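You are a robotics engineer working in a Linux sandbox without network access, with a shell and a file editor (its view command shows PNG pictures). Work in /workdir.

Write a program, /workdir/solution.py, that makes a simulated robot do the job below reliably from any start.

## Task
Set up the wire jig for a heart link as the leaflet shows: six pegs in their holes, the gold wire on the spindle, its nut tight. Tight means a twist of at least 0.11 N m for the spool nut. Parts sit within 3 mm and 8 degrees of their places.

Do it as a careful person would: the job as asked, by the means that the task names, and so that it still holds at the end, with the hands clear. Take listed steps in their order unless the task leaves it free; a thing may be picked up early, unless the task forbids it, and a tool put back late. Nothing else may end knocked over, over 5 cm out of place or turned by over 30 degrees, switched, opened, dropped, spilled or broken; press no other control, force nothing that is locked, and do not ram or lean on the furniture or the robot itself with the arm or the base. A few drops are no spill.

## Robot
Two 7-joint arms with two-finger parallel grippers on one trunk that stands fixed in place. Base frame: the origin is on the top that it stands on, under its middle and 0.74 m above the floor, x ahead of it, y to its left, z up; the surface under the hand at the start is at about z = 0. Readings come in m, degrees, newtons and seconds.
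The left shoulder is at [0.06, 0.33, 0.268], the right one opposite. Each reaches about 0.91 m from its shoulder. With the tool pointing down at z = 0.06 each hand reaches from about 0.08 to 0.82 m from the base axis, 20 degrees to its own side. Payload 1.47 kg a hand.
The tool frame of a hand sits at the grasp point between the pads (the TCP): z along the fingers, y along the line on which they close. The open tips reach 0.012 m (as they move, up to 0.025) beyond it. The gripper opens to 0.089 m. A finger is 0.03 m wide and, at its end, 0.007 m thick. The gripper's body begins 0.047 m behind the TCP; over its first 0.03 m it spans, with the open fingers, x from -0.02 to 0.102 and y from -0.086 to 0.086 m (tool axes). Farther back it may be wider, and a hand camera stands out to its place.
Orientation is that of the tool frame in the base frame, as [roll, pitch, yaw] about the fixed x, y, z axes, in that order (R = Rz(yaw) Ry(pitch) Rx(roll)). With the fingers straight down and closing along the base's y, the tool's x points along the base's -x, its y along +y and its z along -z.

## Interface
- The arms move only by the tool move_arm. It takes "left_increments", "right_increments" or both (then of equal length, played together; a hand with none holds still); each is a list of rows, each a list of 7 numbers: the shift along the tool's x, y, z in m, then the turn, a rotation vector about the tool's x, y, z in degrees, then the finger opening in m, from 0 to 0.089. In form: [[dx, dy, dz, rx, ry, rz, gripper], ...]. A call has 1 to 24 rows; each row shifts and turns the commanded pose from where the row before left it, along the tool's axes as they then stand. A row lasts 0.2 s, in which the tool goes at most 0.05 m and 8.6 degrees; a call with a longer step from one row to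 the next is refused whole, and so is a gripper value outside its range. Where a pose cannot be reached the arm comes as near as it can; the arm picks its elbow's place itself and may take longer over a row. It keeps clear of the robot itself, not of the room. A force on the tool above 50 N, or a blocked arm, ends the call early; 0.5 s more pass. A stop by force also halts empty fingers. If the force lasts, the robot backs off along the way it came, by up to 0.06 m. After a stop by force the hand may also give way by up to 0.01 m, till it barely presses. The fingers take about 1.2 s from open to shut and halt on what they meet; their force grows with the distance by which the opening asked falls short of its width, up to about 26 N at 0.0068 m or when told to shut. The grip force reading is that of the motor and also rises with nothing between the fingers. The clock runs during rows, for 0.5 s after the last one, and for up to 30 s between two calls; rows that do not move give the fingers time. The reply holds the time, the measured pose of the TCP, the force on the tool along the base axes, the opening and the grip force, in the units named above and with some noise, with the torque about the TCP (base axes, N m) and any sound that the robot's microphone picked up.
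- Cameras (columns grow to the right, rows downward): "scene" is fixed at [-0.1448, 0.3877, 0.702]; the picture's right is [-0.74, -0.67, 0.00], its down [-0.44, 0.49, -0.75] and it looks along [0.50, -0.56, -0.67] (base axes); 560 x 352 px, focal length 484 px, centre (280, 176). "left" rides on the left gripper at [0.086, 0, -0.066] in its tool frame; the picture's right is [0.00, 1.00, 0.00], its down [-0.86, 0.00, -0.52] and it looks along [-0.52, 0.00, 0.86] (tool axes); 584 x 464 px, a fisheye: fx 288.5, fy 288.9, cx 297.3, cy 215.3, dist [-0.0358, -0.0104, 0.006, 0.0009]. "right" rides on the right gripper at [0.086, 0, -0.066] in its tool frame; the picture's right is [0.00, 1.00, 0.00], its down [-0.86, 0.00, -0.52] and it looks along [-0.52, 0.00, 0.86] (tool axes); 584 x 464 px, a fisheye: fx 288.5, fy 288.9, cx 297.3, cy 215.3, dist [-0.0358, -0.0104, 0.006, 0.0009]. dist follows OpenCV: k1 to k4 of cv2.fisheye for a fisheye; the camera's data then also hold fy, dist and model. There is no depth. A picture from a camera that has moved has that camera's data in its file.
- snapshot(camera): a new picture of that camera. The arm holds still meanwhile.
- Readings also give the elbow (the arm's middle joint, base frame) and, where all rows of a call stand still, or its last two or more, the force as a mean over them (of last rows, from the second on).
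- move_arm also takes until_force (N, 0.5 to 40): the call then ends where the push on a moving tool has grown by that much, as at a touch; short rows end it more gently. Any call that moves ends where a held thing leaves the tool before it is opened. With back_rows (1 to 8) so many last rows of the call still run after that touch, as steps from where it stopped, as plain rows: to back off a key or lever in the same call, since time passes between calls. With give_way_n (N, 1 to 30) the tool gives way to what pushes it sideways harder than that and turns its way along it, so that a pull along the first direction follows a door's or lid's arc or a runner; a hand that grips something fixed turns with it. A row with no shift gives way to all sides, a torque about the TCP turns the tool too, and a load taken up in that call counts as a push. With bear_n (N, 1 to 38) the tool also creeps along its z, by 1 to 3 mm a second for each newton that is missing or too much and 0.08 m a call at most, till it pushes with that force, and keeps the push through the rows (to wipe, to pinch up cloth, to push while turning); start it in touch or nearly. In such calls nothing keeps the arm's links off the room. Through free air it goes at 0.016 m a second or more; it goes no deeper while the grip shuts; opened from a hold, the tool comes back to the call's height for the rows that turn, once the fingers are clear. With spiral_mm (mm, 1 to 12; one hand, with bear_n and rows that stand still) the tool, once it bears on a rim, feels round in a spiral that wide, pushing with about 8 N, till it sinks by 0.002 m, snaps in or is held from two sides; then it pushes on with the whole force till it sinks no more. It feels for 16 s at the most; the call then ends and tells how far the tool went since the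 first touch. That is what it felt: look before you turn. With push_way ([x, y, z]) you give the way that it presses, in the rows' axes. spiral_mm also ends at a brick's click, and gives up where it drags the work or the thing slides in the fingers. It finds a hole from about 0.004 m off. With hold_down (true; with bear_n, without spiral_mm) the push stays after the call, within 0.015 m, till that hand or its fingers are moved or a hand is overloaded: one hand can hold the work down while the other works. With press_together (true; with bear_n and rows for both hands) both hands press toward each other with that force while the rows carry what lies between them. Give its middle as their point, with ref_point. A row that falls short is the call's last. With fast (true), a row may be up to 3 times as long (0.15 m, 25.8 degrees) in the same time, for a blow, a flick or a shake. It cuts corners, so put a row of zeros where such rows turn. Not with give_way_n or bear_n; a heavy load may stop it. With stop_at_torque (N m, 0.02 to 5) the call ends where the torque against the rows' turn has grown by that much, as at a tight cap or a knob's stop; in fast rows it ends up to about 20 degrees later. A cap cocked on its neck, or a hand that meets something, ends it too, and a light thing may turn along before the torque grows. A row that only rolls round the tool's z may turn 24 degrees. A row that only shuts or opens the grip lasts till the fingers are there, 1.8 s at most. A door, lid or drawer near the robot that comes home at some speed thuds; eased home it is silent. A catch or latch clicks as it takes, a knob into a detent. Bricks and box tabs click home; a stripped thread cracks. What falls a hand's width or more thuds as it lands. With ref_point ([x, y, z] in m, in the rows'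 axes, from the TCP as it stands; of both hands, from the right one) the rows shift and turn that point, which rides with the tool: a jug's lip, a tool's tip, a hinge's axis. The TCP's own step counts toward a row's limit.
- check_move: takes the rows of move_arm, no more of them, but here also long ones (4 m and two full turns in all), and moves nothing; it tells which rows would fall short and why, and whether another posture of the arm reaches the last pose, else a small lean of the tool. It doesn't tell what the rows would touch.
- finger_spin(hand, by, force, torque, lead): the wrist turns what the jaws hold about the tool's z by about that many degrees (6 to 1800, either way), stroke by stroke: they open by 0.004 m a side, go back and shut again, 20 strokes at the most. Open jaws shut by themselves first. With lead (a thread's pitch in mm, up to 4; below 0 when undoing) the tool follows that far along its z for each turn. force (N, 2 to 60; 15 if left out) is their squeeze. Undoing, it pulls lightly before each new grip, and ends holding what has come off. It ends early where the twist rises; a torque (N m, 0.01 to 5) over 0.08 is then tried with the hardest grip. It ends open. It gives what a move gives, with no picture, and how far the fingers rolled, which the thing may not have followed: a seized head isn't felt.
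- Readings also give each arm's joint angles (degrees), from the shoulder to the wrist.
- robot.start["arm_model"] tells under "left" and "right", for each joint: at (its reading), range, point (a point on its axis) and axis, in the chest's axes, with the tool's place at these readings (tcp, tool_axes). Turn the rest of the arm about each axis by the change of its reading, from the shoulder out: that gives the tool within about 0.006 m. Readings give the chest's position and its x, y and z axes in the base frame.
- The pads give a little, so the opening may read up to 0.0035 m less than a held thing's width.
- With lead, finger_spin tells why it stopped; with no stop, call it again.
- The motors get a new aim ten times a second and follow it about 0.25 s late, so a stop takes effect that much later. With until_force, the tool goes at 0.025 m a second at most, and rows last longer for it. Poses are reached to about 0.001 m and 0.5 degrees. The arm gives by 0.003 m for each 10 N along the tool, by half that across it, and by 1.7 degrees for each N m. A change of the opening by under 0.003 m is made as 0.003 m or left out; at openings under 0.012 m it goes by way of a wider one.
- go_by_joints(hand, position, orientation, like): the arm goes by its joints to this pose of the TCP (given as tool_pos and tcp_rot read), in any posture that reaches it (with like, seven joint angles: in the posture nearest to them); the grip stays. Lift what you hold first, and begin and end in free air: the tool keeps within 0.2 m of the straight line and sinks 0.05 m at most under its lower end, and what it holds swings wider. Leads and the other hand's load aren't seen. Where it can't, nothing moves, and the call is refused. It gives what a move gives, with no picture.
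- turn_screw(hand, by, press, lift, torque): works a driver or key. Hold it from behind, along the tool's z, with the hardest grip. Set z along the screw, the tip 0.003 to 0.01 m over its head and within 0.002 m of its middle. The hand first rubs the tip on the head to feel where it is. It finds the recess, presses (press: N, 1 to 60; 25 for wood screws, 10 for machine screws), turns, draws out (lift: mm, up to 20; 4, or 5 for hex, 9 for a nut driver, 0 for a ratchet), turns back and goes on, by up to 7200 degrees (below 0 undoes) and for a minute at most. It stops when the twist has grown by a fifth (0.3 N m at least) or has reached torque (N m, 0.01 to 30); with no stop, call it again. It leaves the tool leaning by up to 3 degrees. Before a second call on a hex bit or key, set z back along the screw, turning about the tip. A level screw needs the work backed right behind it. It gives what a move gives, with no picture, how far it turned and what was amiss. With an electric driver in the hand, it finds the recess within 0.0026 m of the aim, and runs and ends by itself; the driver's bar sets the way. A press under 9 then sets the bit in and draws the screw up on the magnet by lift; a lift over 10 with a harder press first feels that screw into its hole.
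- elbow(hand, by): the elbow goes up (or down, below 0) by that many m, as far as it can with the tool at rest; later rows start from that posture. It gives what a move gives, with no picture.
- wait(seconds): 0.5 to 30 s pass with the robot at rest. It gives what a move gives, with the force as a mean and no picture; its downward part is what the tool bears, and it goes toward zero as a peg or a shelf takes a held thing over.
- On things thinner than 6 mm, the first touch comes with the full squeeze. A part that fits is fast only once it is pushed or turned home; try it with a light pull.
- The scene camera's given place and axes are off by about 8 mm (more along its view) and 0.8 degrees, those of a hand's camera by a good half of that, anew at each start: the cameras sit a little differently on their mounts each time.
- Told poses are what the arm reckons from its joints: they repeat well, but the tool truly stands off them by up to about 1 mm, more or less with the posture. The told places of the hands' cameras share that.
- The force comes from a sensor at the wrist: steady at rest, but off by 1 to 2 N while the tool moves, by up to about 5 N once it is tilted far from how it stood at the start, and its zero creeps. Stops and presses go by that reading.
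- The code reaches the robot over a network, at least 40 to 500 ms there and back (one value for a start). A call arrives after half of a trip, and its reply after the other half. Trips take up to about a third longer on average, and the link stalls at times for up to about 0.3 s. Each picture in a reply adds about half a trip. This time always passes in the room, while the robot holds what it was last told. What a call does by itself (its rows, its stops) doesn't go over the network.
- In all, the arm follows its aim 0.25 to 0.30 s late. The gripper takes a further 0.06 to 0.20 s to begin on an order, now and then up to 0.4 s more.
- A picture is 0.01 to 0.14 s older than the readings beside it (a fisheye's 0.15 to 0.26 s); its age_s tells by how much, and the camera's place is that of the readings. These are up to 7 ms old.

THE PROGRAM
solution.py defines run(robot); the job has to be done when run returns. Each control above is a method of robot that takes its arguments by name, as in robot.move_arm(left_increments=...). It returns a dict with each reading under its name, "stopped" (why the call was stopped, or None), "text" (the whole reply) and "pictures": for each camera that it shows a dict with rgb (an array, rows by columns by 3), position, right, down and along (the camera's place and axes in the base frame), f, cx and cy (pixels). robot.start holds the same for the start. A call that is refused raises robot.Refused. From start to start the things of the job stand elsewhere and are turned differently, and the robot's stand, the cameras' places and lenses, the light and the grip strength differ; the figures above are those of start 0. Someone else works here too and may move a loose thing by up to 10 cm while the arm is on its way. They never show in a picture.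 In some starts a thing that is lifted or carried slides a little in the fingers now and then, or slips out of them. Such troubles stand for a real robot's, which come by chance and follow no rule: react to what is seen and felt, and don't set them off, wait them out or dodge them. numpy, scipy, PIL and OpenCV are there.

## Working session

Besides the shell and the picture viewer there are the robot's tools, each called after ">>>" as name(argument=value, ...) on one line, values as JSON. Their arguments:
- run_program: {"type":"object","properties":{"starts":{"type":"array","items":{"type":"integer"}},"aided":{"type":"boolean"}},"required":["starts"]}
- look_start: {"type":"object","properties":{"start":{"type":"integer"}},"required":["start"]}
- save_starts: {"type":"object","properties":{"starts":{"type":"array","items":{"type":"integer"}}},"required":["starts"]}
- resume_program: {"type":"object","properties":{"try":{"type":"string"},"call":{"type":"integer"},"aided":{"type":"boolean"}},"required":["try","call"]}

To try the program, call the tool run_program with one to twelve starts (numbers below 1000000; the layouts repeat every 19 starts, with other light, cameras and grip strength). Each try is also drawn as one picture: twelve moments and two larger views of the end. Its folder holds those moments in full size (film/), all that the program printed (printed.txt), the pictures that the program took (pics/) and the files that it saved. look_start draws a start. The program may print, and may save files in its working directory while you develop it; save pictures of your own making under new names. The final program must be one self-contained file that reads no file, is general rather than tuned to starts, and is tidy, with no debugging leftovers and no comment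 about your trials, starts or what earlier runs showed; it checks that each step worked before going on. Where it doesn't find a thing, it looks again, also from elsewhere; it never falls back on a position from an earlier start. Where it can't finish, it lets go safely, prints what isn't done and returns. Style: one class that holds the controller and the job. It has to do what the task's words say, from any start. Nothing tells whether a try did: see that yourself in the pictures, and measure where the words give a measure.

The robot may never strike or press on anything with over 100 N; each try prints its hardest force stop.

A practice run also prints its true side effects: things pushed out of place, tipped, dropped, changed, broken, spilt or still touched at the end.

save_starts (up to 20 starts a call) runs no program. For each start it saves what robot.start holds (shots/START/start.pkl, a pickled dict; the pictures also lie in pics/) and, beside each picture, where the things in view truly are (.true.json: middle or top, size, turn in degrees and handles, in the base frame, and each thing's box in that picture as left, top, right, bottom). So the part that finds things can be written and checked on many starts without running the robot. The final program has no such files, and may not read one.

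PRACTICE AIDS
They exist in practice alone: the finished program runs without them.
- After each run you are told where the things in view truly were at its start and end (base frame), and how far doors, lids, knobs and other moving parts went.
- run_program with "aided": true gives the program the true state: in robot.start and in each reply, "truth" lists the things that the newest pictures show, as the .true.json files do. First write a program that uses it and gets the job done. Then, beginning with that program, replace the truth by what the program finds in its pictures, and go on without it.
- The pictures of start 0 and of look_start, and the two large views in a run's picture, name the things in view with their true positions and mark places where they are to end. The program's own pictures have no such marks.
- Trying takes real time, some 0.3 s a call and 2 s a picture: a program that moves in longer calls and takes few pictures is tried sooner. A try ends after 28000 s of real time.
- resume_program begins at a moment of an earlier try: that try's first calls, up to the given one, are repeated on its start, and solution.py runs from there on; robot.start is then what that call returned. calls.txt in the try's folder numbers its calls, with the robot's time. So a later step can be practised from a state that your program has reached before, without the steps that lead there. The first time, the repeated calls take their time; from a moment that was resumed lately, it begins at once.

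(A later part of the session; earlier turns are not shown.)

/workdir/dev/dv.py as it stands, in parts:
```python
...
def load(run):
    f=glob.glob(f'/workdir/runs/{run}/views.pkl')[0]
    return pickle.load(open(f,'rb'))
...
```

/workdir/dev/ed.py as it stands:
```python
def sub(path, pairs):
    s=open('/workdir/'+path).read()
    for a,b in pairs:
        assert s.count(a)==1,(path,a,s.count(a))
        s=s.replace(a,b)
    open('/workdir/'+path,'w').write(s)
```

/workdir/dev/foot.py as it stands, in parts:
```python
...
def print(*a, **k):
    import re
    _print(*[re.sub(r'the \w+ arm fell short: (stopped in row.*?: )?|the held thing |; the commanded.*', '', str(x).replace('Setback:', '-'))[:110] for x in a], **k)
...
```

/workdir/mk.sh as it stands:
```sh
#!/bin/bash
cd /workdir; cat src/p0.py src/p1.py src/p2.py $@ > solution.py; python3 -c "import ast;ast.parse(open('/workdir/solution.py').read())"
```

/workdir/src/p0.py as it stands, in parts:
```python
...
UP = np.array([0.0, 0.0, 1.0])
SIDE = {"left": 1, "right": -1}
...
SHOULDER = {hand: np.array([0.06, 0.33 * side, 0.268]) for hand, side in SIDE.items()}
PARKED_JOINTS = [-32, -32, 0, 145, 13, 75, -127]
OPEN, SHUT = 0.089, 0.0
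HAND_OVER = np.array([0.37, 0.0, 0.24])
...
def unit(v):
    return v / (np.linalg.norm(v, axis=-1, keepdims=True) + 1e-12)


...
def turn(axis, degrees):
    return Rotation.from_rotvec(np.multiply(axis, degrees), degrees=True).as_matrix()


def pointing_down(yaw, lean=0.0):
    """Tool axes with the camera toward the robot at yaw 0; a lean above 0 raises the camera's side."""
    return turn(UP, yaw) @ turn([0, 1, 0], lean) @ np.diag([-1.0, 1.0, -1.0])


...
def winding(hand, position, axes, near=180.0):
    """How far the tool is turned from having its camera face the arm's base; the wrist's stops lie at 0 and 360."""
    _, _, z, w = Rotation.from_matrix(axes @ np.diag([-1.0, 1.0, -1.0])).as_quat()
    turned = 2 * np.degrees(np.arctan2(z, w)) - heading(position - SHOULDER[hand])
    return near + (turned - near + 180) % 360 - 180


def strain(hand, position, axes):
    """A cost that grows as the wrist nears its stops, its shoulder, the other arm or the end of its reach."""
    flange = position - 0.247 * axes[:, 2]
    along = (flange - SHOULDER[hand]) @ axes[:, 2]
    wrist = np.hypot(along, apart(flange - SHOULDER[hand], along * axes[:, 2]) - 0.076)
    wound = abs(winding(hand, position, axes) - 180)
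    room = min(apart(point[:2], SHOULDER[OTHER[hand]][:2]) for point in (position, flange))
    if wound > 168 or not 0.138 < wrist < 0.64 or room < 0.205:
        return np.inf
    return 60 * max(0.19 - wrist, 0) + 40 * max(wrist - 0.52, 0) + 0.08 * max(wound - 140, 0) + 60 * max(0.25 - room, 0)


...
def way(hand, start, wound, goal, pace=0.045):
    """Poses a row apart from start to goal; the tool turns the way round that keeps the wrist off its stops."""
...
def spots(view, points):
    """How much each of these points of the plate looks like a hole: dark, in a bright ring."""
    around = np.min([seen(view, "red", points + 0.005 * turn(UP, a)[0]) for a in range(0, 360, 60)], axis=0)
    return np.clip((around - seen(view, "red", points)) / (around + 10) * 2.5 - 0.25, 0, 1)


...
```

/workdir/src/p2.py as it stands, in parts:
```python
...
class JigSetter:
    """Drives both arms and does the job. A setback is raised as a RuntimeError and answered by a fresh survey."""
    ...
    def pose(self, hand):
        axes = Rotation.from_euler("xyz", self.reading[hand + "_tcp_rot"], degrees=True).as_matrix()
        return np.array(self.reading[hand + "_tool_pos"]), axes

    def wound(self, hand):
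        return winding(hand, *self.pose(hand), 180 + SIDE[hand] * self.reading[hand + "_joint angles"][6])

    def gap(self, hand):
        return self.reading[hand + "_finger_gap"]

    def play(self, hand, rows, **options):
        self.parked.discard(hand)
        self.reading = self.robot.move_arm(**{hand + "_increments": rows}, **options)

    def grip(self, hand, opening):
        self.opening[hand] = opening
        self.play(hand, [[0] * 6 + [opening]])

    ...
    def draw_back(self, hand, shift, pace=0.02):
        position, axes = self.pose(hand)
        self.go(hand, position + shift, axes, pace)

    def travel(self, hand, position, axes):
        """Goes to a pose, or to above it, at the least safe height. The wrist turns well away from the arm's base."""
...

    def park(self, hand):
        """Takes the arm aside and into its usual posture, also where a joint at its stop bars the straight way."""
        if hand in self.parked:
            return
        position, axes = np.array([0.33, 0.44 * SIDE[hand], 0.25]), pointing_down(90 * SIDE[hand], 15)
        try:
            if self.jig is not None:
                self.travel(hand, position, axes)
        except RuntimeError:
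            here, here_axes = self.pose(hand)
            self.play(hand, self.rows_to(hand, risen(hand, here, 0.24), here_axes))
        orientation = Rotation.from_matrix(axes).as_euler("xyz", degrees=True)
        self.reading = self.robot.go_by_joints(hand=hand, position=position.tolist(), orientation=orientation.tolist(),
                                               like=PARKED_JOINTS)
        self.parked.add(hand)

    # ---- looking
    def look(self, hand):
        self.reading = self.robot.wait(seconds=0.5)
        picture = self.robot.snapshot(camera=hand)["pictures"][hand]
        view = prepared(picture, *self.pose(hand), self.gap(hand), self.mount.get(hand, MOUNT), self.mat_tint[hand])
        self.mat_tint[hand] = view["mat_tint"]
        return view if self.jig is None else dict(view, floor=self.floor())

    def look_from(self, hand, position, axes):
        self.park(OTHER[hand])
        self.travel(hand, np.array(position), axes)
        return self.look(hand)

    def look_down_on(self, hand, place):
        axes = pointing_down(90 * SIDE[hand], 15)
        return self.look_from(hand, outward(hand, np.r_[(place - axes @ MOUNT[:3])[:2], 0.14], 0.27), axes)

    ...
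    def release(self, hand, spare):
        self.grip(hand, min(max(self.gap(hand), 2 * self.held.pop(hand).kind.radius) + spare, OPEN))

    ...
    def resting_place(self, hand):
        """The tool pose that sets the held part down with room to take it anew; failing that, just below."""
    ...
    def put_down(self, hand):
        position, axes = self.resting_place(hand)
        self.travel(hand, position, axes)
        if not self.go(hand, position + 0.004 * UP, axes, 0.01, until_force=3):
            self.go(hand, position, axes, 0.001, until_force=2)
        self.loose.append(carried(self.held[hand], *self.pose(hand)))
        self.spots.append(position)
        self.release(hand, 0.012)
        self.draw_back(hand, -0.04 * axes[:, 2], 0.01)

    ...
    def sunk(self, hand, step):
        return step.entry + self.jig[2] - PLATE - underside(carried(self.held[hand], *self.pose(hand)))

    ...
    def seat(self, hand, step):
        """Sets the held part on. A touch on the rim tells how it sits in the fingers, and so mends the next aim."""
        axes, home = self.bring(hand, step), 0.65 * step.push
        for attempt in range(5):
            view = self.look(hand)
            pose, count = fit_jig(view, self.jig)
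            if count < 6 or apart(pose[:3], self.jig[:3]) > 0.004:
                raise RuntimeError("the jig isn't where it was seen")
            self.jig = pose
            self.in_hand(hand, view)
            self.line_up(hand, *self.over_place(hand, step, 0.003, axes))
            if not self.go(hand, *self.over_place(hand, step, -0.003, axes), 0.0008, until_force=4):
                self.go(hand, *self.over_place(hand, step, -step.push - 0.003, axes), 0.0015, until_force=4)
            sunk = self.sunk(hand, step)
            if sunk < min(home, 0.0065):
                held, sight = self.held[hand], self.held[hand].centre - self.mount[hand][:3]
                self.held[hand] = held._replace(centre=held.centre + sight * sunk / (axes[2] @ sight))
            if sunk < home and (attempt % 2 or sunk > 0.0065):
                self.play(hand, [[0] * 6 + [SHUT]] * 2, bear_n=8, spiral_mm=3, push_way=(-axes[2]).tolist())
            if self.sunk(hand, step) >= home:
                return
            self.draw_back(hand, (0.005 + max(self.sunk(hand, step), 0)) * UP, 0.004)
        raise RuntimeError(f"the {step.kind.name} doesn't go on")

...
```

View /workdir/runs/032_start214/film.png

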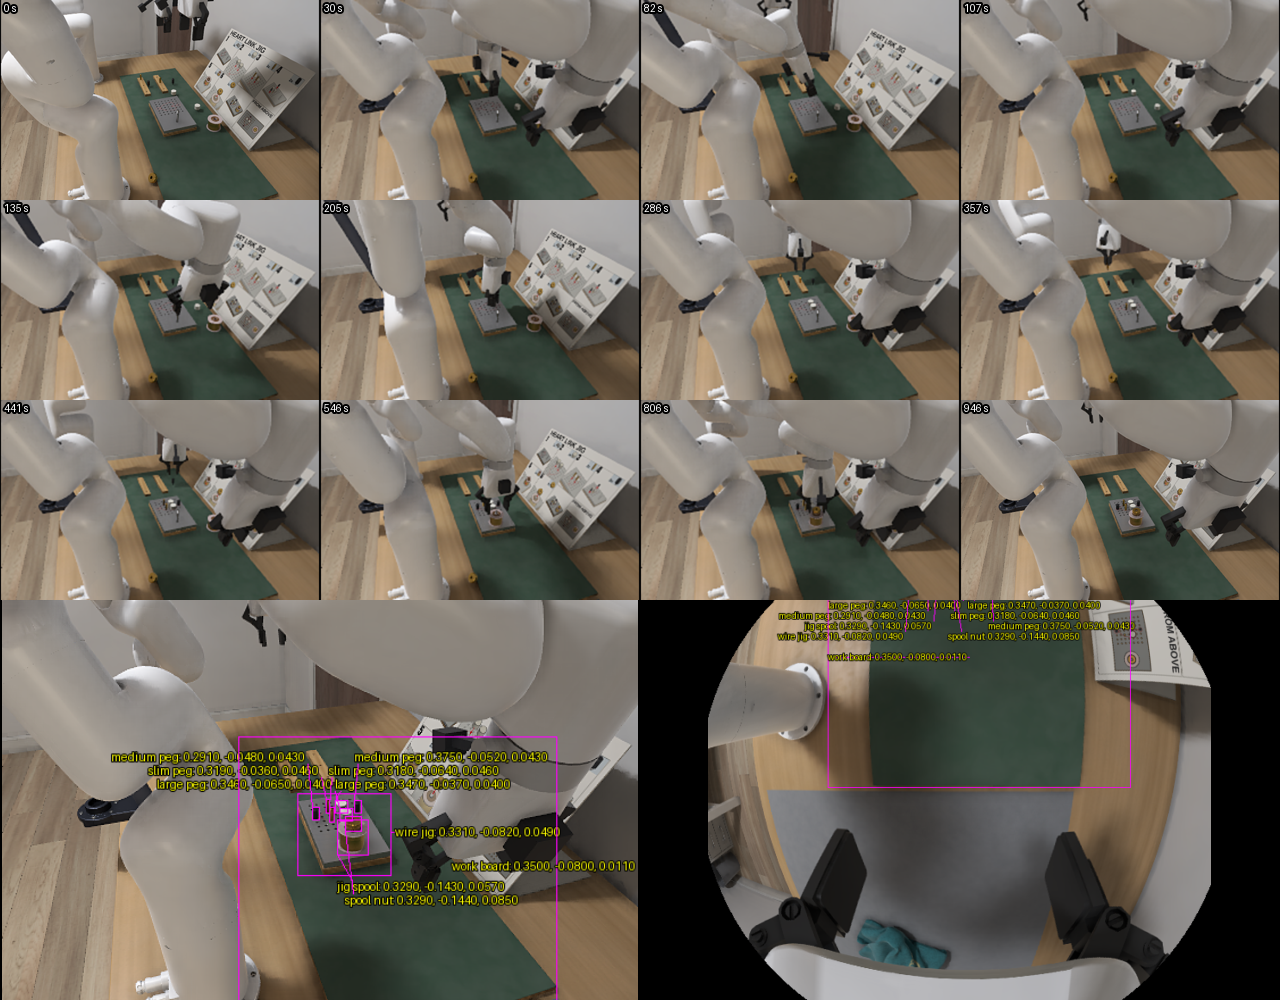

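```bash
cd /workdir && sed -n 315,356p runs/032_start214/calls.txt | awk '{printf "%s:%s:%s ", $1,$2,substr($4,1,6)} END{print ""}'; ls runs/032_start214/pics | grep png | tail -56 | head -20| tr '\n' ' '; python3 - <<'EOF'
import cv2,numpy as np
fs=['329_left','336_left','340_left','347_left']
import glob,os
allp=sorted(glob.glob('/workdir/runs/032_start214/pics/*.png'))
i=[os.path.basename(p) for p in allp].index('352_right.png')
ims=[]
for p in allp[i-4:i+2]:
    im=cv2.imread(p); cv2.putText(im,os.path.basename(p),(5,20),0,.6,(255,255,0),2); ims.append(im)
cv2.imwrite('/workdir/a.png',np.vstack([np.hstack(ims[:3]),np.hstack(ims[3:])]))
EOF
```

```text
315:485.8:snapsh 316:486.7:check_ 317:488.5:move_a 318:490.0:move_a 319:491.2:wait 320:491.4:snapsh 321:492.4:check_ 322:493.4:move_a 323:494.3:move_a 324:497.8:move_a 325:499.0:wait 326:499.1:snapsh 327:501.3:move_a 328:502.5:wait 329:504.2:move_a 330:505.4:move_a 331:506.9:move_a 332:508.1:wait 333:508.3:snapsh 334:510.7:move_a 335:511.9:wait 336:512.0:snapsh 337:513.2:move_a 338:514.2:move_a 339:515.1:move_a 340:517.2:move_a 341:519.5:move_a 342:539.4:move_a 343:541.0:move_a 344:542.9:move_a 345:544.1:wait 346:544.2:snapsh 347:546.0:wait 348:548.6:move_a 349:549.8:go_by_ 350:551.3:move_a 351:554.0:move_a 352:555.2:wait 353:555.3:snapsh 354:557.6:move_a 355:558.8:wait 356:559.0:snapsh 
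184_left.png 187_left.png 194_left.png 204_left.png 212_left.png 215_left.png 225_left.png 229_left.png 239_left.png 249_left.png 258_left.png 261_left.png 271_left.png 275_left.png 281_left.png 291_left.png 299_left.png 303_left.png 312_left.png 315_left.png 
```

View /workdir/a.png

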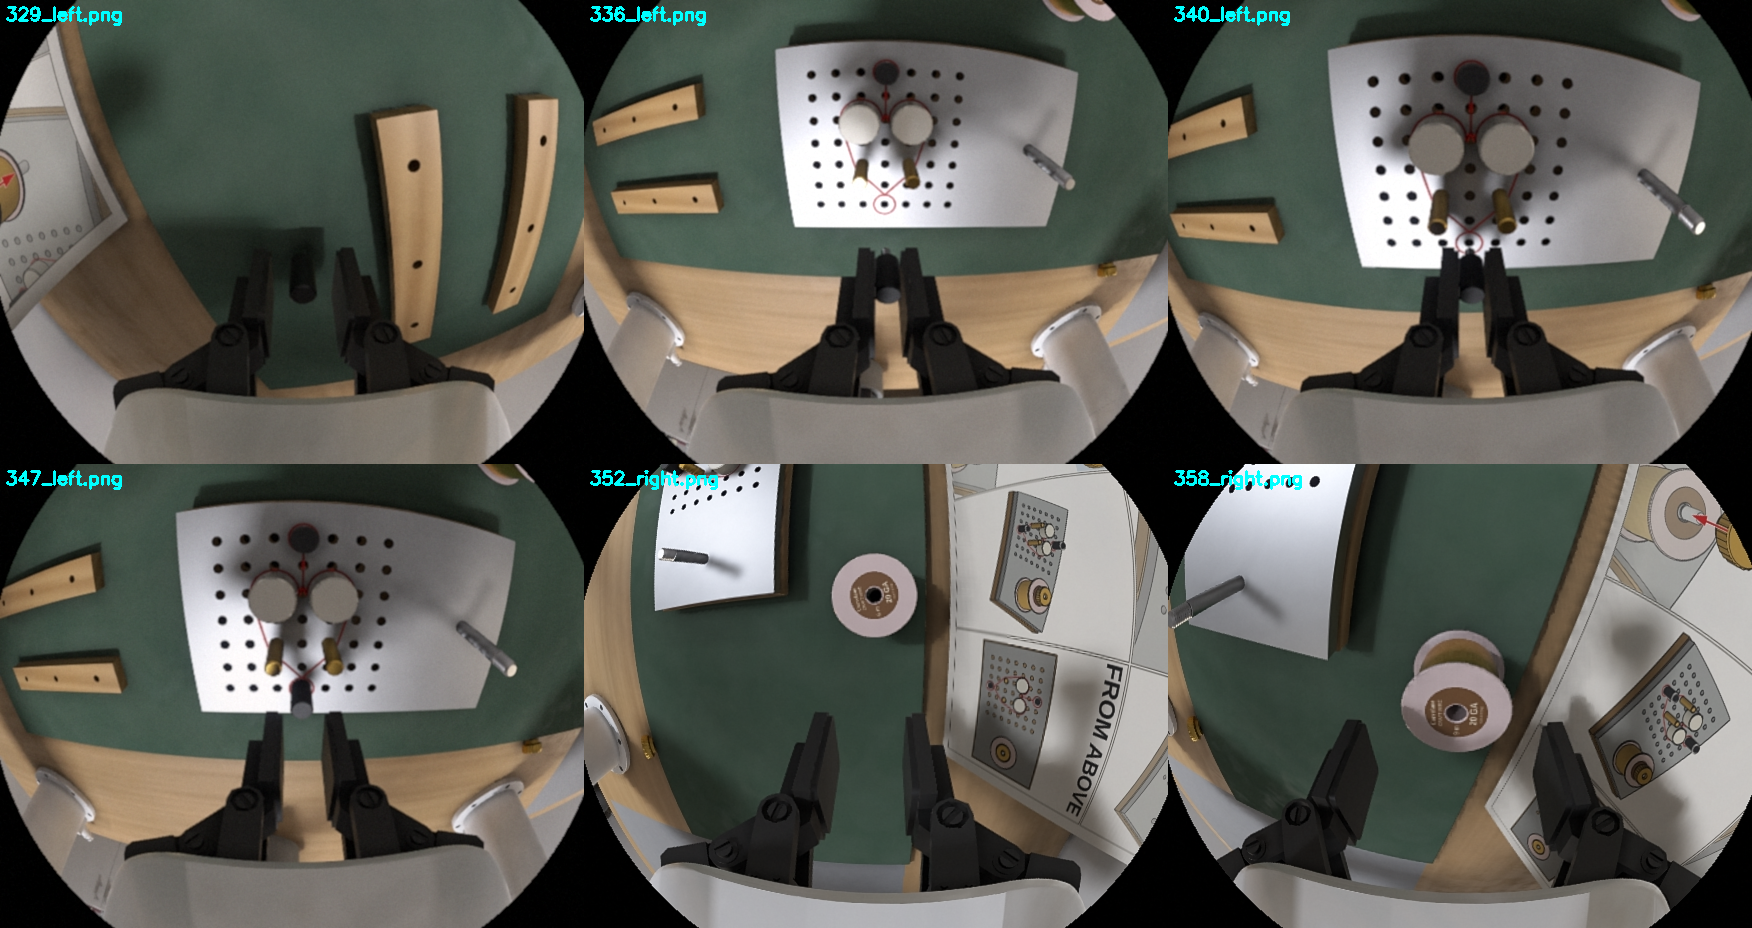

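```bash
cd /workdir && python3 - <<'EOF'
import cv2,numpy as np
ims=[]
for n in ['364','371','374','385']:
    im=cv2.imread(f'/workdir/runs/032_start214/pics/{n}_right.png'); cv2.putText(im,n,(5,20),0,.6,(255,255,0),2); ims.append(im)
cv2.imwrite('/workdir/a.png',np.vstack([np.hstack(ims[:2]),np.hstack(ims[2:])]))
import json
for n in ['364','371','374','385']:
    d=json.load(open(f'/workdir/runs/032_start214/pics/{n}_right.json')); print(n,np.round(d['position'],4),np.round(d['right'],3),np.round(d['along'],3))
EOF
```

```text
364 [ 0.4427 -0.0979  0.1176] [ 0.965  0.261 -0.003] [ 0.131 -0.494 -0.86 ]
371 [ 0.3361 -0.0565  0.2159] [ 1.    -0.001  0.006] [ 0.005 -0.517 -0.856]
374 [ 0.3364 -0.0564  0.2038] [ 1.    -0.001 -0.002] [-0.002 -0.515 -0.857]
385 [ 0.329  -0.0587  0.1776] [ 1.     0.025 -0.005] [ 0.009 -0.513 -0.858]
```

View /workdir/a.png

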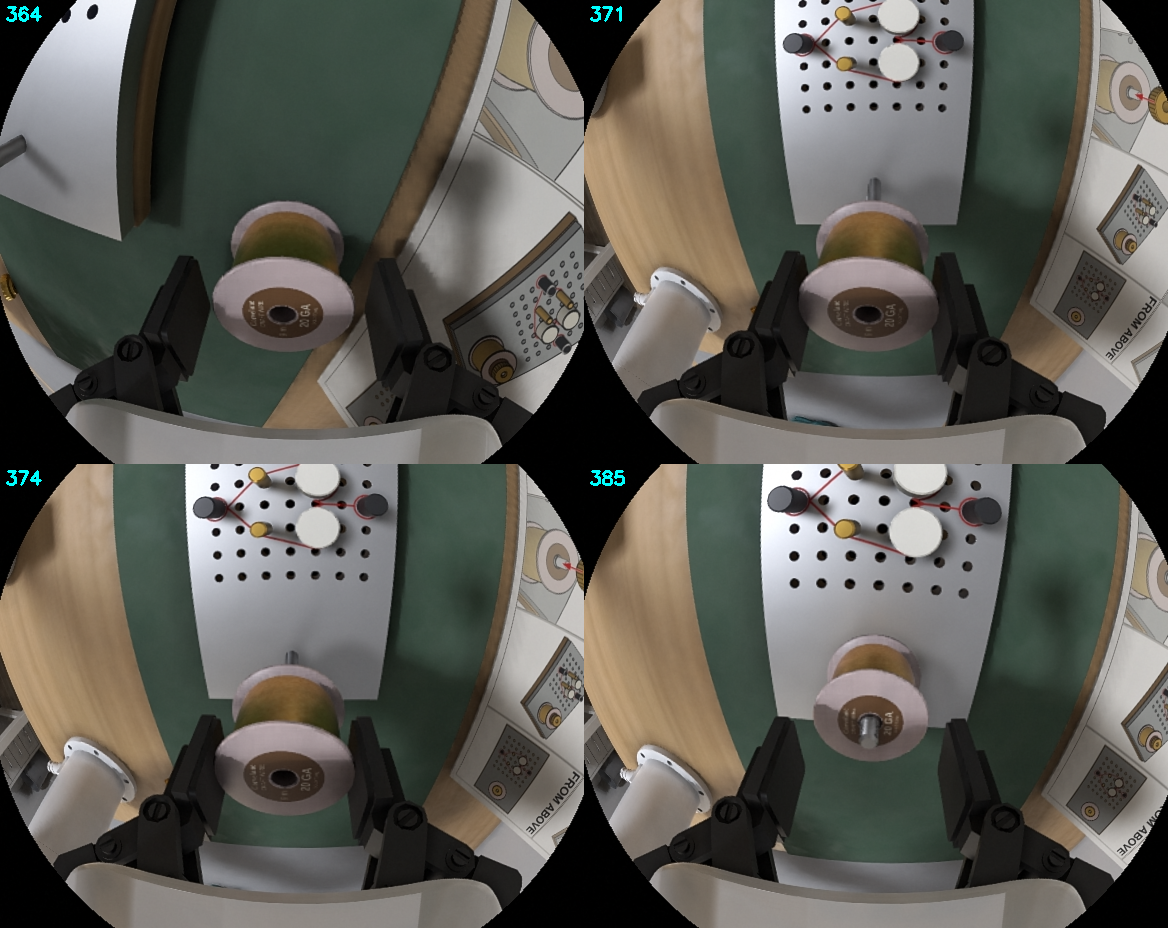

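```bash
cd /workdir && cat dev/ed.py && python3 - <<'EOF'
import sys; sys.path.insert(0,'dev')
from ed import sub
sub('src/p0.py', [
("PARKED_JOINTS = [-32, -32, 0, 145, 13, 75, -127]\n",
 "PARKED_JOINTS, FOLDED_ARM = np.array([-32, -32, 0, 145, 13, 75, -127]), np.array([10, -32, 0, 150])\n"),
('''def strain(hand, position, axes):''',
'''def tool_at(model, joints):
    """The tool's pose at these joint angles, from the chest."""
    position, axes = np.array(model["tcp"]), np.array(model["tool_axes"])
    for at, point, axis, angle in reversed(list(zip(model["at"], model["point"], model["axis"], joints))):
        rotation = turn(unit(np.array(axis)), angle - at)
        position, axes = point + rotation @ (position - point), rotation @ axes
    return position, axes


def strain(hand, position, axes):'''),
])
sub('src/p2.py', [
('''    def wound(self, hand):
        return winding(hand, *self.pose(hand), 180 + SIDE[hand] * self.reading[hand + "_joint angles"][6])
''',
'''    def joints(self, hand):
        return np.array(self.reading[hand + "_joint angles"])

    def wound(self, hand):
        return winding(hand, *self.pose(hand), 180 + SIDE[hand] * self.joints(hand)[6])

    def flipped(self, hand):
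        """Whether the wrist has rolled over and bends the other way, so that its stops aren't where they usually are."""
        roll, bend = self.joints(hand)[4:6]
        return bend < 0 and abs(roll) > 90
'''),
('''    def park(self, hand):
''',
'''    def swing(self, hand, position, axes, joints):
        """Goes by the joints to a pose, in the posture nearest to these. Tells whether there was a way."""
        orientation = Rotation.from_matrix(axes).as_euler("xyz", degrees=True)
        try:
            self.reading = self.robot.go_by_joints(hand=hand, position=position.tolist(),
                                                   orientation=orientation.tolist(), like=joints.tolist())
        except self.robot.Refused:
            return False
        return True

    def park(self, hand):
'''),
('''        orientation = Rotation.from_matrix(axes).as_euler("xyz", degrees=True)
        self.reading = self.robot.go_by_joints(hand=hand, position=position.tolist(), orientation=orientation.tolist(),
                                               like=PARKED_JOINTS)
        self.parked.add(hand)
''',
'''        if not self.swing(hand, position, axes, PARKED_JOINTS):
            half_way = np.r_[FOLDED_ARM, (self.joints(hand) + PARKED_JOINTS)[4:] / 2]
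            place, place_axes = tool_at(self.robot.start["arm_model"][hand], half_way)
            self.swing(hand, place + self.reading["chest position"], place_axes, half_way)
            if not self.swing(hand, position, axes, PARKED_JOINTS):
                self.travel(hand, position, axes)
        self.parked.add(hand)
'''),
('''        self.travel(hand, np.array(position), axes)
        return self.look(hand)
''',
'''        self.travel(hand, np.array(position), axes)
        if self.flipped(hand):
            self.park(hand)
            self.travel(hand, np.array(position), axes)
        return self.look(hand)
'''),
('''        position, axes = self.resting_place(hand)
        self.travel(hand, position, axes)
''','''        position, axes = self.resting_place(hand)
        self.spots.append(position)
        self.travel(hand, position, axes)
'''),
('''        self.spots.append(position)
        self.release(hand, 0.012)
''','''        self.release(hand, 0.012)
'''),
('''            sunk = self.sunk(hand, step)
            if sunk < min(home, 0.0065):
                held, sight = self.held[hand], self.held[hand].centre - self.mount[hand][:3]
                self.held[hand] = held._replace(centre=held.centre + sight * sunk / (axes[2] @ sight))
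            if sunk < home and (attempt % 2 or sunk > 0.0065):
                self.play(hand, [[0] * 6 + [SHUT]] * 2, bear_n=8, spiral_mm=3, push_way=(-axes[2]).tolist())
''','''            sunk, still, down = self.sunk(hand, step), [0] * 6 + [SHUT], (-axes[2]).tolist()
            if sunk < min(home, 0.0065):
                held, sight = self.held[hand], self.held[hand].centre - self.mount[hand][:3]
                self.held[hand] = held._replace(centre=held.centre + sight * sunk / (axes[2] @ sight))
                if attempt % 2:
                    self.play(hand, [still] * 2, bear_n=8, spiral_mm=3, push_way=down)
            elif sunk < home:
                self.play(hand, [still] * 24, bear_n=8, push_way=down)
'''),
])
EOF
cat > dev/foot_diag.py <<'EOF'

def run(robot):
    j = JigSetter(robot)
    def show(tag, h):
        print(tag, np.round(j.pose(h)[0], 4), j.reading[h + "_joint angles"], j.reading[h + "_ft_force"], j.reading["time"], j.reading["stopped"], j.gap(h))
    if j.gap("left") < 0.03 and j.gap("left") > 0.02 and j.joints("left")[5] < 0:
        h = "left"; j.opening[h] = SHUT; j.jig = np.array([0.285, 0.052, 0.037, 0.0])
        show("start", h); print(j.flipped(h))
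        sw = j.swing
        def swing(*a):
            r = sw(*a); show("swing %s" % r, h); return r
        j.swing = swing
        j.park(h); show("parked", h)
    else:
        h = "right"; j.opening[h] = SHUT
        show("start", h); print(robot.start["text"][:200])
        axes = j.pose(h)[1]
        j.play(h, [[0] * 7] * 24, bear_n=8, push_way=(-axes[2]).tolist()); show("bear", h); print(j.reading["text"][:200])
        j.grip(h, 0.06); show("open", h)
        j.draw_back(h, 0.035 * UP, 0.006); j.look(h)
EOF
./mk.sh dev/foot_diag.py; awk 'length>120' solution.py | head
```

```text
def sub(path, pairs):
    s=open('/workdir/'+path).read()
    for a,b in pairs:
        assert s.count(a)==1,(path,a,s.count(a))
        s=s.replace(a,b)
    open('/workdir/'+path,'w').write(s)
        """Whether the wrist has rolled over and bends the other way, so that its stops aren't where they usually are."""
        print(tag, np.round(j.pose(h)[0], 4), j.reading[h + "_joint angles"], j.reading[h + "_ft_force"], j.reading["time"], j.reading["stopped"], j.gap(h))
        j.play(h, [[0] * 7] * 24, bear_n=8, push_way=(-axes[2]).tolist()); show("bear", h); print(j.reading["text"][:200])
```

>>> resume_program(try="032_start216", call=171)

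```text
start 216: the program ran to its end; ended at 294 s after 4 calls; force stops 0; side effects: wj lobe1 is still touched; picture: runs/034_start216/film.png
truly, at the start (base frame, m): large peg middle [0.392, 0.151, 0.022], turned -90.0 degrees; large peg middle [0.273, 0.24, 0.02], turned 91.0 degrees; slim peg middle [0.32, 0.265, 0.03], turned -90.0 degrees; slim peg middle [0.24, 0.32, 0.03], turned -90.0 degrees; medium peg middle [0.373, 0.368, 0.025], turned 70.0 degrees; medium peg middle [0.273, 0.353, 0.025], turned 123.0 degrees; jig spool middle [0.287, -0.15, 0.029], turned 71.0 degrees; spool nut middle [0.166, -0.234, 0.017], turned 120.0 degrees; leaflet middle [0.57, 0.02, 0.133], turned -90.0 degrees; wire jig middle [0.285, 0.02, 0.049], turned -90.0 degrees; work board middle [0.3, 0.02, 0.011], turned -90.0 degrees
truly, at the end (base frame, m): large peg middle [0.299, 0.038, 0.04], turned -165.0 degrees; large peg middle [0.33, 0.435, 0.225], turned -83.0 degrees; slim peg middle [0.32, 0.265, 0.03], turned -90.0 degrees; slim peg middle [0.24, 0.32, 0.03], turned -90.0 degrees; medium peg middle [0.373, 0.368, 0.025], turned 70.0 degrees; medium peg middle [0.273, 0.353, 0.025], turned 123.0 degrees; jig spool middle [0.287, -0.15, 0.029], turned 71.0 degrees; spool nut middle [0.166, -0.234, 0.017], turned 120.0 degrees; teal t-shirt middle [0.137, -0.77, 0.022], its own corners (two of the hem, then the upper outer ends) [[0.086, -0.793, 0.003], [0.141, -0.764, 0.002], [0.169, -0.832, 0.001], [0.093, -0.655, 0.002]], the middle of its top edge [0.182, -0.735, 0.002], 22% lying open
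start [0.3294 0.1283 0.118 ] [-82.1, -82.3, 77.0, 131.8, -104.5, -94.6, 175.5] [-0.2, -0.2, -0.5] 289.7 None 0.0216
True
swing False [0.3295 0.4411 0.2498] [-130.3, -10.7, 88.6, 117.1, -157.5, -75.2, 39.0] [0.8, -0.2, -0.5] 293.8 None 0.0216
swing False [0.3295 0.4411 0.2498] [-130.3, -10.7, 88.6, 117.1, -157.5, -75.2, 39.0] [0.8, -0.2, -0.5] 293.8 None 0.0216
swing False [0.3295 0.4411 0.2498] [-130.3, -10.7, 88.6, 117.1, -157.5, -75.2, 39.0] [0.8, -0.2, -0.5] 293.8 None 0.0216
parked [0.3295 0.4411 0.2498] [-130.3, -10.7, 88.6, 117.1, -157.5, -75.2, 39.0] [0.8, -0.2, -0.5] 293.8 None 0.0216
```

>>> resume_program(try="032_start214", call=341)

```text
start 214: the program ran to its end; ended at 530 s after 5 calls; force stops 0; side effects: none; picture: runs/035_start214/film.png
truly, at the start (base frame, m): large peg middle [0.397, 0.059, 0.022], turned -51.0 degrees; large peg middle [0.449, -0.069, 0.022], turned -33.0 degrees; slim peg middle [0.37, 0.165, 0.03], turned -90.0 degrees; slim peg middle [0.29, 0.22, 0.03], turned -90.0 degrees; medium peg middle [0.313, 0.164, 0.025], turned -11.0 degrees; medium peg middle [0.427, 0.148, 0.025], turned 124.0 degrees; jig spool middle [0.463, -0.18, 0.029], turned 103.0 degrees; spool nut middle [0.192, -0.325, 0.012], turned -59.0 degrees; wire jig middle [0.335, -0.08, 0.049], turned -90.0 degrees; work board middle [0.35, -0.08, 0.011], turned -90.0 degrees; leaflet middle [0.615, -0.101, 0.133], turned -90.0 degrees
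truly, at the end (base frame, m): large peg middle [0.349, -0.034, 0.04], turned 129.0 degrees; large peg middle [0.349, -0.062, 0.04], turned 12.0 degrees; slim peg middle [0.321, -0.062, 0.046], turned 60.0 degrees; slim peg middle [0.321, -0.034, 0.046], turned -30.0 degrees; medium peg middle [0.377, -0.048, 0.043], turned -85.0 degrees; medium peg middle [0.293, -0.048, 0.043], turned -131.0 degrees; jig spool middle [0.336, -0.142, 0.057], turned 88.0 degrees; spool nut middle [0.192, -0.325, 0.012], turned -59.0 degrees; wire jig middle [0.335, -0.08, 0.049], turned -90.0 degrees; work board middle [0.35, -0.08, 0.011], turned -90.0 degrees; leaflet middle [0.615, -0.101, 0.133], turned -90.0 degrees
start [ 0.3361 -0.1415  0.119 ] [0.4, -19.5, 34.7, 152.9, 16.1, 44.4, -68.0] [-0.5, -0.4, 0.2] 519.5 stopped in row 8 (right hand): the force on the tool changed by as much as was asked; the commanded pose now lies on the row's line, as far along as the tool got 0.0512
time: 519.5
left_tool_pos: [0.3306, 0.4396, 0.2499]
left_tcp_rot: [179.9, -15.0, -90.0]
left_ft_force: [0.3, 0.1, 0.5]
left_moment: [0.0, 0.04, -0.02]
left_finger_gap: 0.0176
left_grasp_force: 0.1
lef
bear [ 0.3359 -0.1416  0.0791] [-1.0, -12.1, 36.9, 155.4, 13.2, 35.0, -65.5] [-2.8, -1.6, 6.4] 525.0 None 0.0512
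time: 525.0
left_tool_pos: [0.3306, 0.4396, 0.2499]
left_tcp_rot: [179.9, -15.0, -90.0]
left_ft_force: [0.3, 0.1, 0.6]
left_mean force: [0.28, 0.08, 0.57]
left_moment: [0.01, 0.04, -0.02]
left_finger_
open [ 0.3358 -0.1417  0.079 ] [-0.9, -12.2, 36.9, 155.5, 13.2, 35.0, -65.5] [-0.2, 0.0, 0.2] 526.5 None 0.0605
```

```bash
cd /workdir && cat > dev/foot_diag.py <<'EOF'

def run(robot):
    j = JigSetter(robot)
    h = "left"; j.opening[h] = SHUT; j.jig = np.array([0.285, 0.052, 0.037, 0.0])
    def show(tag):
        print(tag, np.round(j.pose(h)[0], 3), j.reading[h + "_joint angles"], j.reading["time"], j.reading["stopped"])
    position, axes = np.array([0.33, 0.44, 0.25]), pointing_down(90, 15)
    j.travel(h, position, axes); show("park")
    model = robot.start["arm_model"][h]
    print("model", np.round(tool_at(model, j.joints(h))[0] + j.reading["chest position"], 3), np.round(tool_at(model, j.joints(h))[1].T @ j.pose(h)[1], 2).diagonal())
    def sw(q, like=True):
        p, a = tool_at(model, q); p = p + j.reading["chest position"]
        o = Rotation.from_matrix(a).as_euler("xyz", degrees=True).tolist()
        try:
            j.reading = robot.go_by_joints(hand=h, position=p.tolist(), orientation=o, **({"like": list(map(float, q))} if like else {}))
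            show("ok %s %s" % (np.round(q), np.round(p, 2))); return True
        except robot.Refused as e:
            print("refused", np.round(q), np.round(p, 2), e); return False
    q0 = j.joints(h)
    for s in (0.5, 0.33, 0.2, 0.1, 0.2, 0.33, 0.45, 0.55, 0.67, 0.8):
        sw(np.r_[FOLDED_ARM, (q0 + (PARKED_JOINTS - q0) * s)[4:]])
    print(j.swing(h, position, axes, PARKED_JOINTS)); show("end")
EOF
./mk.sh dev/foot_diag.py
```

```text
(no output)
```

>>> resume_program(try="032_start216", call=171)

```text
start 216: the program ran to its end; ended at 309 s after 12 calls; force stops 0; side effects: wj lobe1 is still touched; picture: runs/036_start216/film.png
truly, at the start (base frame, m): large peg middle [0.392, 0.151, 0.022], turned -90.0 degrees; large peg middle [0.273, 0.24, 0.02], turned 91.0 degrees; slim peg middle [0.32, 0.265, 0.03], turned -90.0 degrees; slim peg middle [0.24, 0.32, 0.03], turned -90.0 degrees; medium peg middle [0.373, 0.368, 0.025], turned 70.0 degrees; medium peg middle [0.273, 0.353, 0.025], turned 123.0 degrees; jig spool middle [0.287, -0.15, 0.029], turned 71.0 degrees; spool nut middle [0.166, -0.234, 0.017], turned 120.0 degrees; leaflet middle [0.57, 0.02, 0.133], turned -90.0 degrees; wire jig middle [0.285, 0.02, 0.049], turned -90.0 degrees; work board middle [0.3, 0.02, 0.011], turned -90.0 degrees
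truly, at the end (base frame, m): large peg middle [0.299, 0.038, 0.04], turned -165.0 degrees; large peg middle [0.33, 0.434, 0.226], turned -83.0 degrees; slim peg middle [0.32, 0.265, 0.03], turned -90.0 degrees; slim peg middle [0.24, 0.32, 0.03], turned -90.0 degrees; medium peg middle [0.373, 0.368, 0.025], turned 70.0 degrees; medium peg middle [0.273, 0.353, 0.025], turned 123.0 degrees; jig spool middle [0.287, -0.15, 0.029], turned 71.0 degrees; spool nut middle [0.166, -0.234, 0.017], turned 120.0 degrees; teal t-shirt middle [0.137, -0.77, 0.022], its own corners (two of the hem, then the upper outer ends) [[0.086, -0.793, 0.003], [0.141, -0.764, 0.002], [0.169, -0.832, 0.001], [0.093, -0.655, 0.002]], the middle of its top edge [0.182, -0.735, 0.002], 22% lying open
park [0.33  0.441 0.25 ] [-128.9, -10.4, 87.3, 117.3, -157.6, -74.9, 39.0] 293.8 None
model [0.33  0.44  0.249] [1. 1. 1.]
refused [ 10. -32.   0. 150. -72.   0. -44.] [0.5  0.18 0.36] it found no way there; nothing moved
ok [  10.  -32.    0.  150. -101.  -25.  -16.] [0.4  0.1  0.33] [0.405 0.095 0.332] [9.4, -31.8, 0.7, 149.6, -101.9, -25.7, -14.8] 297.5 None
ok [  10.  -32.    0.  150. -123.  -45.    6.] [0.3  0.09 0.28] [0.299 0.095 0.284] [9.2, -32.0, 0.6, 150.0, -123.2, -45.2, 5.5] 298.7 None
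ok [  10.  -32.    0.  150. -141.  -60.   22.] [0.22 0.14 0.25] [0.218 0.139 0.253] [8.8, -32.1, 0.9, 150.1, -140.0, -60.1, 21.7] 299.9 None
ok [  10.  -32.    0.  150. -123.  -45.    6.] [0.3  0.09 0.28] [0.299 0.094 0.284] [9.6, -31.8, 0.3, 149.9, -123.2, -45.2, 5.7] 301.1 None
ok [  10.  -32.    0.  150. -101.  -25.  -16.] [0.4  0.1  0.33] [0.405 0.095 0.333] [9.8, -31.8, 0.2, 149.7, -101.6, -25.5, -15.5] 302.3 None
ok [ 10. -32.   0. 150. -81.  -7. -36.] [0.48 0.15 0.36] [0.478 0.148 0.356] [9.8, -31.8, 0.2, 149.8, -81.5, -7.6, -35.2] 303.6 None
ok [ 10. -32.   0. 150. -64.   8. -52.] [0.51 0.21 0.35] [0.508 0.212 0.349] [9.8, -31.9, 0.2, 149.8, -65.3, 7.6, -50.6] 304.7 None
ok [ 10. -32.   0. 150. -43.  26. -72.] [0.5  0.28 0.31] [0.499 0.278 0.307] [10.3, -31.9, -0.2, 150.0, -44.0, 25.4, -71.6] 305.9 None
ok [ 10. -32.   0. 150. -21.  45. -94.] [0.44 0.31 0.25] [0.439 0.307 0.245] [11.0, -32.0, -0.8, 150.1, -21.9, 45.0, -93.4] 307.2 None
True
end [0.33  0.439 0.25 ] [-28.7, -30.1, -2.8, 140.7, 11.7, 77.7, -124.5] 308.8 None
```

```bash
cd /workdir && python3 - <<'EOF'
import sys; sys.path.insert(0,'dev')
from ed import sub
sub('src/p2.py', [
('''        """Whether the wrist has rolled over and bends the other way, so that its stops aren't where they usually are."""
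''','''        """Whether the wrist has rolled over and bends the other way, which puts its stops elsewhere."""
'''),
('''            half_way = np.r_[FOLDED_ARM, (self.joints(hand) + PARKED_JOINTS)[4:] / 2]
            place, place_axes = tool_at(self.robot.start["arm_model"][hand], half_way)
            self.swing(hand, place + self.reading["chest position"], place_axes, half_way)
''','''            for wrist in np.linspace(self.joints(hand), PARKED_JOINTS, 6)[1:-1, 4:]:
                joints = np.r_[FOLDED_ARM, wrist]
                place, place_axes = tool_at(self.robot.start["arm_model"][hand], joints)
                self.swing(hand, place + self.reading["chest position"], place_axes, joints)
'''),
('''        """Takes the arm aside and into its usual posture, also where a joint at its stop bars the straight way."""
''','''        """Takes the arm aside and into its usual posture; a wrist that is far from it unwinds in stages."""
'''),
])
EOF
cat > dev/foot_diag.py <<'EOF'

def run(robot):
    j = JigSetter(robot)
    def show(tag, h):
        print(tag, np.round(j.pose(h)[0], 4), j.reading[h + "_joint angles"], j.reading[h + "_ft_force"], j.reading["time"], j.reading["stopped"], j.gap(h))
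    h = "left"; j.opening[h] = SHUT; j.jig = np.array([0.285, 0.052, 0.037, 0.0])
    show("start", h); print(j.flipped(h))
    sw = j.swing
    def swing(*a):
        r = sw(*a); show("swing %s" % r, h); return r
    j.swing = swing
    j.park(h); show("parked", h)
EOF
./mk.sh dev/foot_diag.py
```

```text
(no output)
```

>>> resume_program(try="032_start216", call=171)

```text
start 216: the program ran to its end; ended at 302 s after 9 calls; force stops 0; side effects: wj lobe1 is still touched; picture: runs/037_start216/film.png
truly, at the start (base frame, m): large peg middle [0.392, 0.151, 0.022], turned -90.0 degrees; large peg middle [0.273, 0.24, 0.02], turned 91.0 degrees; slim peg middle [0.32, 0.265, 0.03], turned -90.0 degrees; slim peg middle [0.24, 0.32, 0.03], turned -90.0 degrees; medium peg middle [0.373, 0.368, 0.025], turned 70.0 degrees; medium peg middle [0.273, 0.353, 0.025], turned 123.0 degrees; jig spool middle [0.287, -0.15, 0.029], turned 71.0 degrees; spool nut middle [0.166, -0.234, 0.017], turned 120.0 degrees; leaflet middle [0.57, 0.02, 0.133], turned -90.0 degrees; wire jig middle [0.285, 0.02, 0.049], turned -90.0 degrees; work board middle [0.3, 0.02, 0.011], turned -90.0 degrees
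truly, at the end (base frame, m): large peg middle [0.299, 0.038, 0.04], turned -165.0 degrees; large peg middle [0.33, 0.435, 0.226], turned -83.0 degrees; slim peg middle [0.32, 0.265, 0.03], turned -90.0 degrees; slim peg middle [0.24, 0.32, 0.03], turned -90.0 degrees; medium peg middle [0.373, 0.368, 0.025], turned 70.0 degrees; medium peg middle [0.273, 0.353, 0.025], turned 123.0 degrees; jig spool middle [0.287, -0.15, 0.029], turned 71.0 degrees; spool nut middle [0.166, -0.234, 0.017], turned 120.0 degrees; teal t-shirt middle [0.137, -0.77, 0.022], its own corners (two of the hem, then the upper outer ends) [[0.086, -0.793, 0.003], [0.141, -0.764, 0.002], [0.169, -0.832, 0.001], [0.093, -0.655, 0.002]], the middle of its top edge [0.182, -0.735, 0.002], 22% lying open
start [0.3294 0.1283 0.118 ] [-82.1, -82.3, 77.0, 131.8, -104.5, -94.6, 175.5] [-0.2, -0.2, -0.5] 289.7 None 0.0216
True
swing False [0.3295 0.4407 0.2499] [-128.9, -10.4, 87.3, 117.3, -157.6, -74.9, 39.0] [0.3, -0.3, -0.4] 293.8 None 0.0216
swing True [0.2992 0.0941 0.2846] [8.9, -31.8, 1.0, 149.7, -123.2, -45.5, 5.8] [0.3, -0.4, -0.2] 297.4 None 0.0216
swing False [0.2992 0.0941 0.2846] [8.9, -31.8, 1.0, 149.7, -123.2, -45.5, 5.8] [0.3, -0.4, -0.2] 297.4 None 0.0216
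swing False [0.2992 0.0941 0.2846] [8.9, -31.8, 1.0, 149.7, -123.2, -45.5, 5.8] [0.3, -0.4, -0.2] 297.4 None 0.0216
swing False [0.2992 0.0941 0.2846] [8.9, -31.8, 1.0, 149.7, -123.2, -45.5, 5.8] [0.3, -0.4, -0.2] 297.4 None 0.0216
swing False [0.2992 0.0941 0.2846] [8.9, -31.8, 1.0, 149.7, -123.2, -45.5, 5.8] [0.3, -0.4, -0.2] 297.4 None 0.0216
parked [0.33   0.4402 0.2505] [-31.7, 0.6, -2.2, 116.0, -166.8, -72.5, 51.1] [0.2, -0.3, -0.3] 302.1 None 0.0216
```

```bash
cd /workdir && cat > dev/foot_diag.py <<'EOF'

def run(robot):
    j = JigSetter(robot)
    h = "left"; j.opening[h] = SHUT; j.jig = np.array([0.285, 0.052, 0.037, 0.0])
    position, axes = np.array([0.33, 0.44, 0.25]), pointing_down(90, 15)
    j.travel(h, position, axes)
    model = robot.start["arm_model"][h]
    q0 = j.joints(h); at = [0]
    def sw(s):
        q = np.r_[FOLDED_ARM, (q0 + (PARKED_JOINTS - q0) * s)[4:]]
        p, a = tool_at(model, q); p = p + j.reading["chest position"]
        r = j.swing(h, p, a, q)
        print(at[0], "->", s, r, np.abs(j.joints(h) - q).max().round(1) if r else "", end=" | ")
        if r: at[0] = s
        return r
    sw(0.2)
    for s in (0.3, 0.35, 0.38, 0.4, 0.42, 0.45, 0.5, 0.55, 0.6, 0.7):
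        if sw(s):
            while at[0] > 0.21:
                if not sw(round(max(at[0] - 0.12, 0.2), 2)) and not sw(round(max(at[0] - 0.07, 0.2), 2)): break
        print()
    for s in np.arange(0.24, 0.9, 0.04): sw(round(s, 2))
EOF
./mk.sh dev/foot_diag.py
```

```text
(no output)
```

>>> resume_program(try="032_start216", call=171)

```text
start 216: the program ran to its end; ended at 324 s after 34 calls; force stops 0; side effects: wj lobe1 is still touched; picture: runs/038_start216/film.png
truly, at the start (base frame, m): large peg middle [0.392, 0.151, 0.022], turned -90.0 degrees; large peg middle [0.273, 0.24, 0.02], turned 91.0 degrees; slim peg middle [0.32, 0.265, 0.03], turned -90.0 degrees; slim peg middle [0.24, 0.32, 0.03], turned -90.0 degrees; medium peg middle [0.373, 0.368, 0.025], turned 70.0 degrees; medium peg middle [0.273, 0.353, 0.025], turned 123.0 degrees; jig spool middle [0.287, -0.15, 0.029], turned 71.0 degrees; spool nut middle [0.166, -0.234, 0.017], turned 120.0 degrees; leaflet middle [0.57, 0.02, 0.133], turned -90.0 degrees; wire jig middle [0.285, 0.02, 0.049], turned -90.0 degrees; work board middle [0.3, 0.02, 0.011], turned -90.0 degrees
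truly, at the end (base frame, m): large peg middle [0.299, 0.038, 0.04], turned -165.0 degrees; large peg middle [0.389, 0.297, 0.189], turned -114.0 degrees; slim peg middle [0.32, 0.265, 0.03], turned -90.0 degrees; slim peg middle [0.24, 0.32, 0.03], turned -90.0 degrees; medium peg middle [0.373, 0.368, 0.025], turned 70.0 degrees; medium peg middle [0.273, 0.353, 0.025], turned 123.0 degrees; jig spool middle [0.287, -0.15, 0.029], turned 71.0 degrees; spool nut middle [0.166, -0.234, 0.017], turned 120.0 degrees; work board middle [0.3, 0.02, 0.011], turned -90.0 degrees; wire jig middle [0.285, 0.02, 0.049], turned -90.0 degrees; leaflet middle [0.57, 0.02, 0.133], turned -90.0 degrees; teal t-shirt middle [0.137, -0.77, 0.022], its own corners (two of the hem, then the upper outer ends) [[0.086, -0.793, 0.003], [0.141, -0.764, 0.002], [0.169, -0.832, 0.001], [0.093, -0.655, 0.002]], the middle of its top edge [0.182, -0.735, 0.002], 22% lying open
0 -> 0.2 True 0.8 | 0.2 -> 0.3 True 1.1 | 0.3 -> 0.2 True 0.9 | 
0.2 -> 0.35 True 0.5 | 0.35 -> 0.23 True 0.8 | 0.23 -> 0.2 True 0.9 | 
0.2 -> 0.38 True 1.5 | 0.38 -> 0.26 True 0.7 | 0.26 -> 0.2 True 1.1 | 
0.2 -> 0.4 False  | 
0.2 -> 0.42 False  | 
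0.2 -> 0.45 False  | 
0.2 -> 0.5 False  | 
0.2 -> 0.55 False  | 
0.2 -> 0.6 False  | 
0.2 -> 0.7 False  | 
0.2 -> 0.24 True 0.8 | 0.24 -> 0.28 True 0.6 | 0.28 -> 0.32 True 0.5 | 0.32 -> 0.36 True 0.9 | 0.36 -> 0.4 True 0.6 | 0.4 -> 0.44 True 3.5 | 0.44 -> 0.48 True 0.6 | 0.48 -> 0.52 True 0.6 | 0.52 -> 0.56 True 0.3 | 0.56 -> 0.6 True 0.3 | 0.6 -> 0.64 True 0.4 | 0.64 -> 0.68 True 0.3 | 0.68 -> 0.72 True 0.5 | 0.72 -> 0.76 True 0.4 | 0.76 -> 0.8 True 0.9 | 0.8 -> 0.84 True 0.6 | 0.84 -> 0.88 True 2.3 |
```

```bash
cd /workdir && python3 - <<'EOF'
import sys; sys.path.insert(0,'dev')
from ed import sub
sub('src/p2.py', [("PARKED_JOINTS, 6)[1:-1, 4:]","PARKED_JOINTS, 13)[2:-1, 4:]")])
EOF
cat > dev/foot_diag.py <<'EOF'

def run(robot):
    j = JigSetter(robot)
    def show(tag, h):
        print(tag, np.round(j.pose(h)[0], 3), j.reading[h + "_joint angles"], j.reading["time"], j.reading["stopped"], j.gap(h))
    h = "left"; j.opening[h] = SHUT; j.jig = np.array([0.285, 0.052, 0.037, 0.0])
    show("start", h); print(j.flipped(h))
    sw = j.swing
    def swing(*a):
        r = sw(*a); show("swing %s" % r, h); return r
    j.swing = swing
    j.park(h); show("parked", h)
EOF
./mk.sh dev/foot_diag.py
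```

```text
(no output)
```

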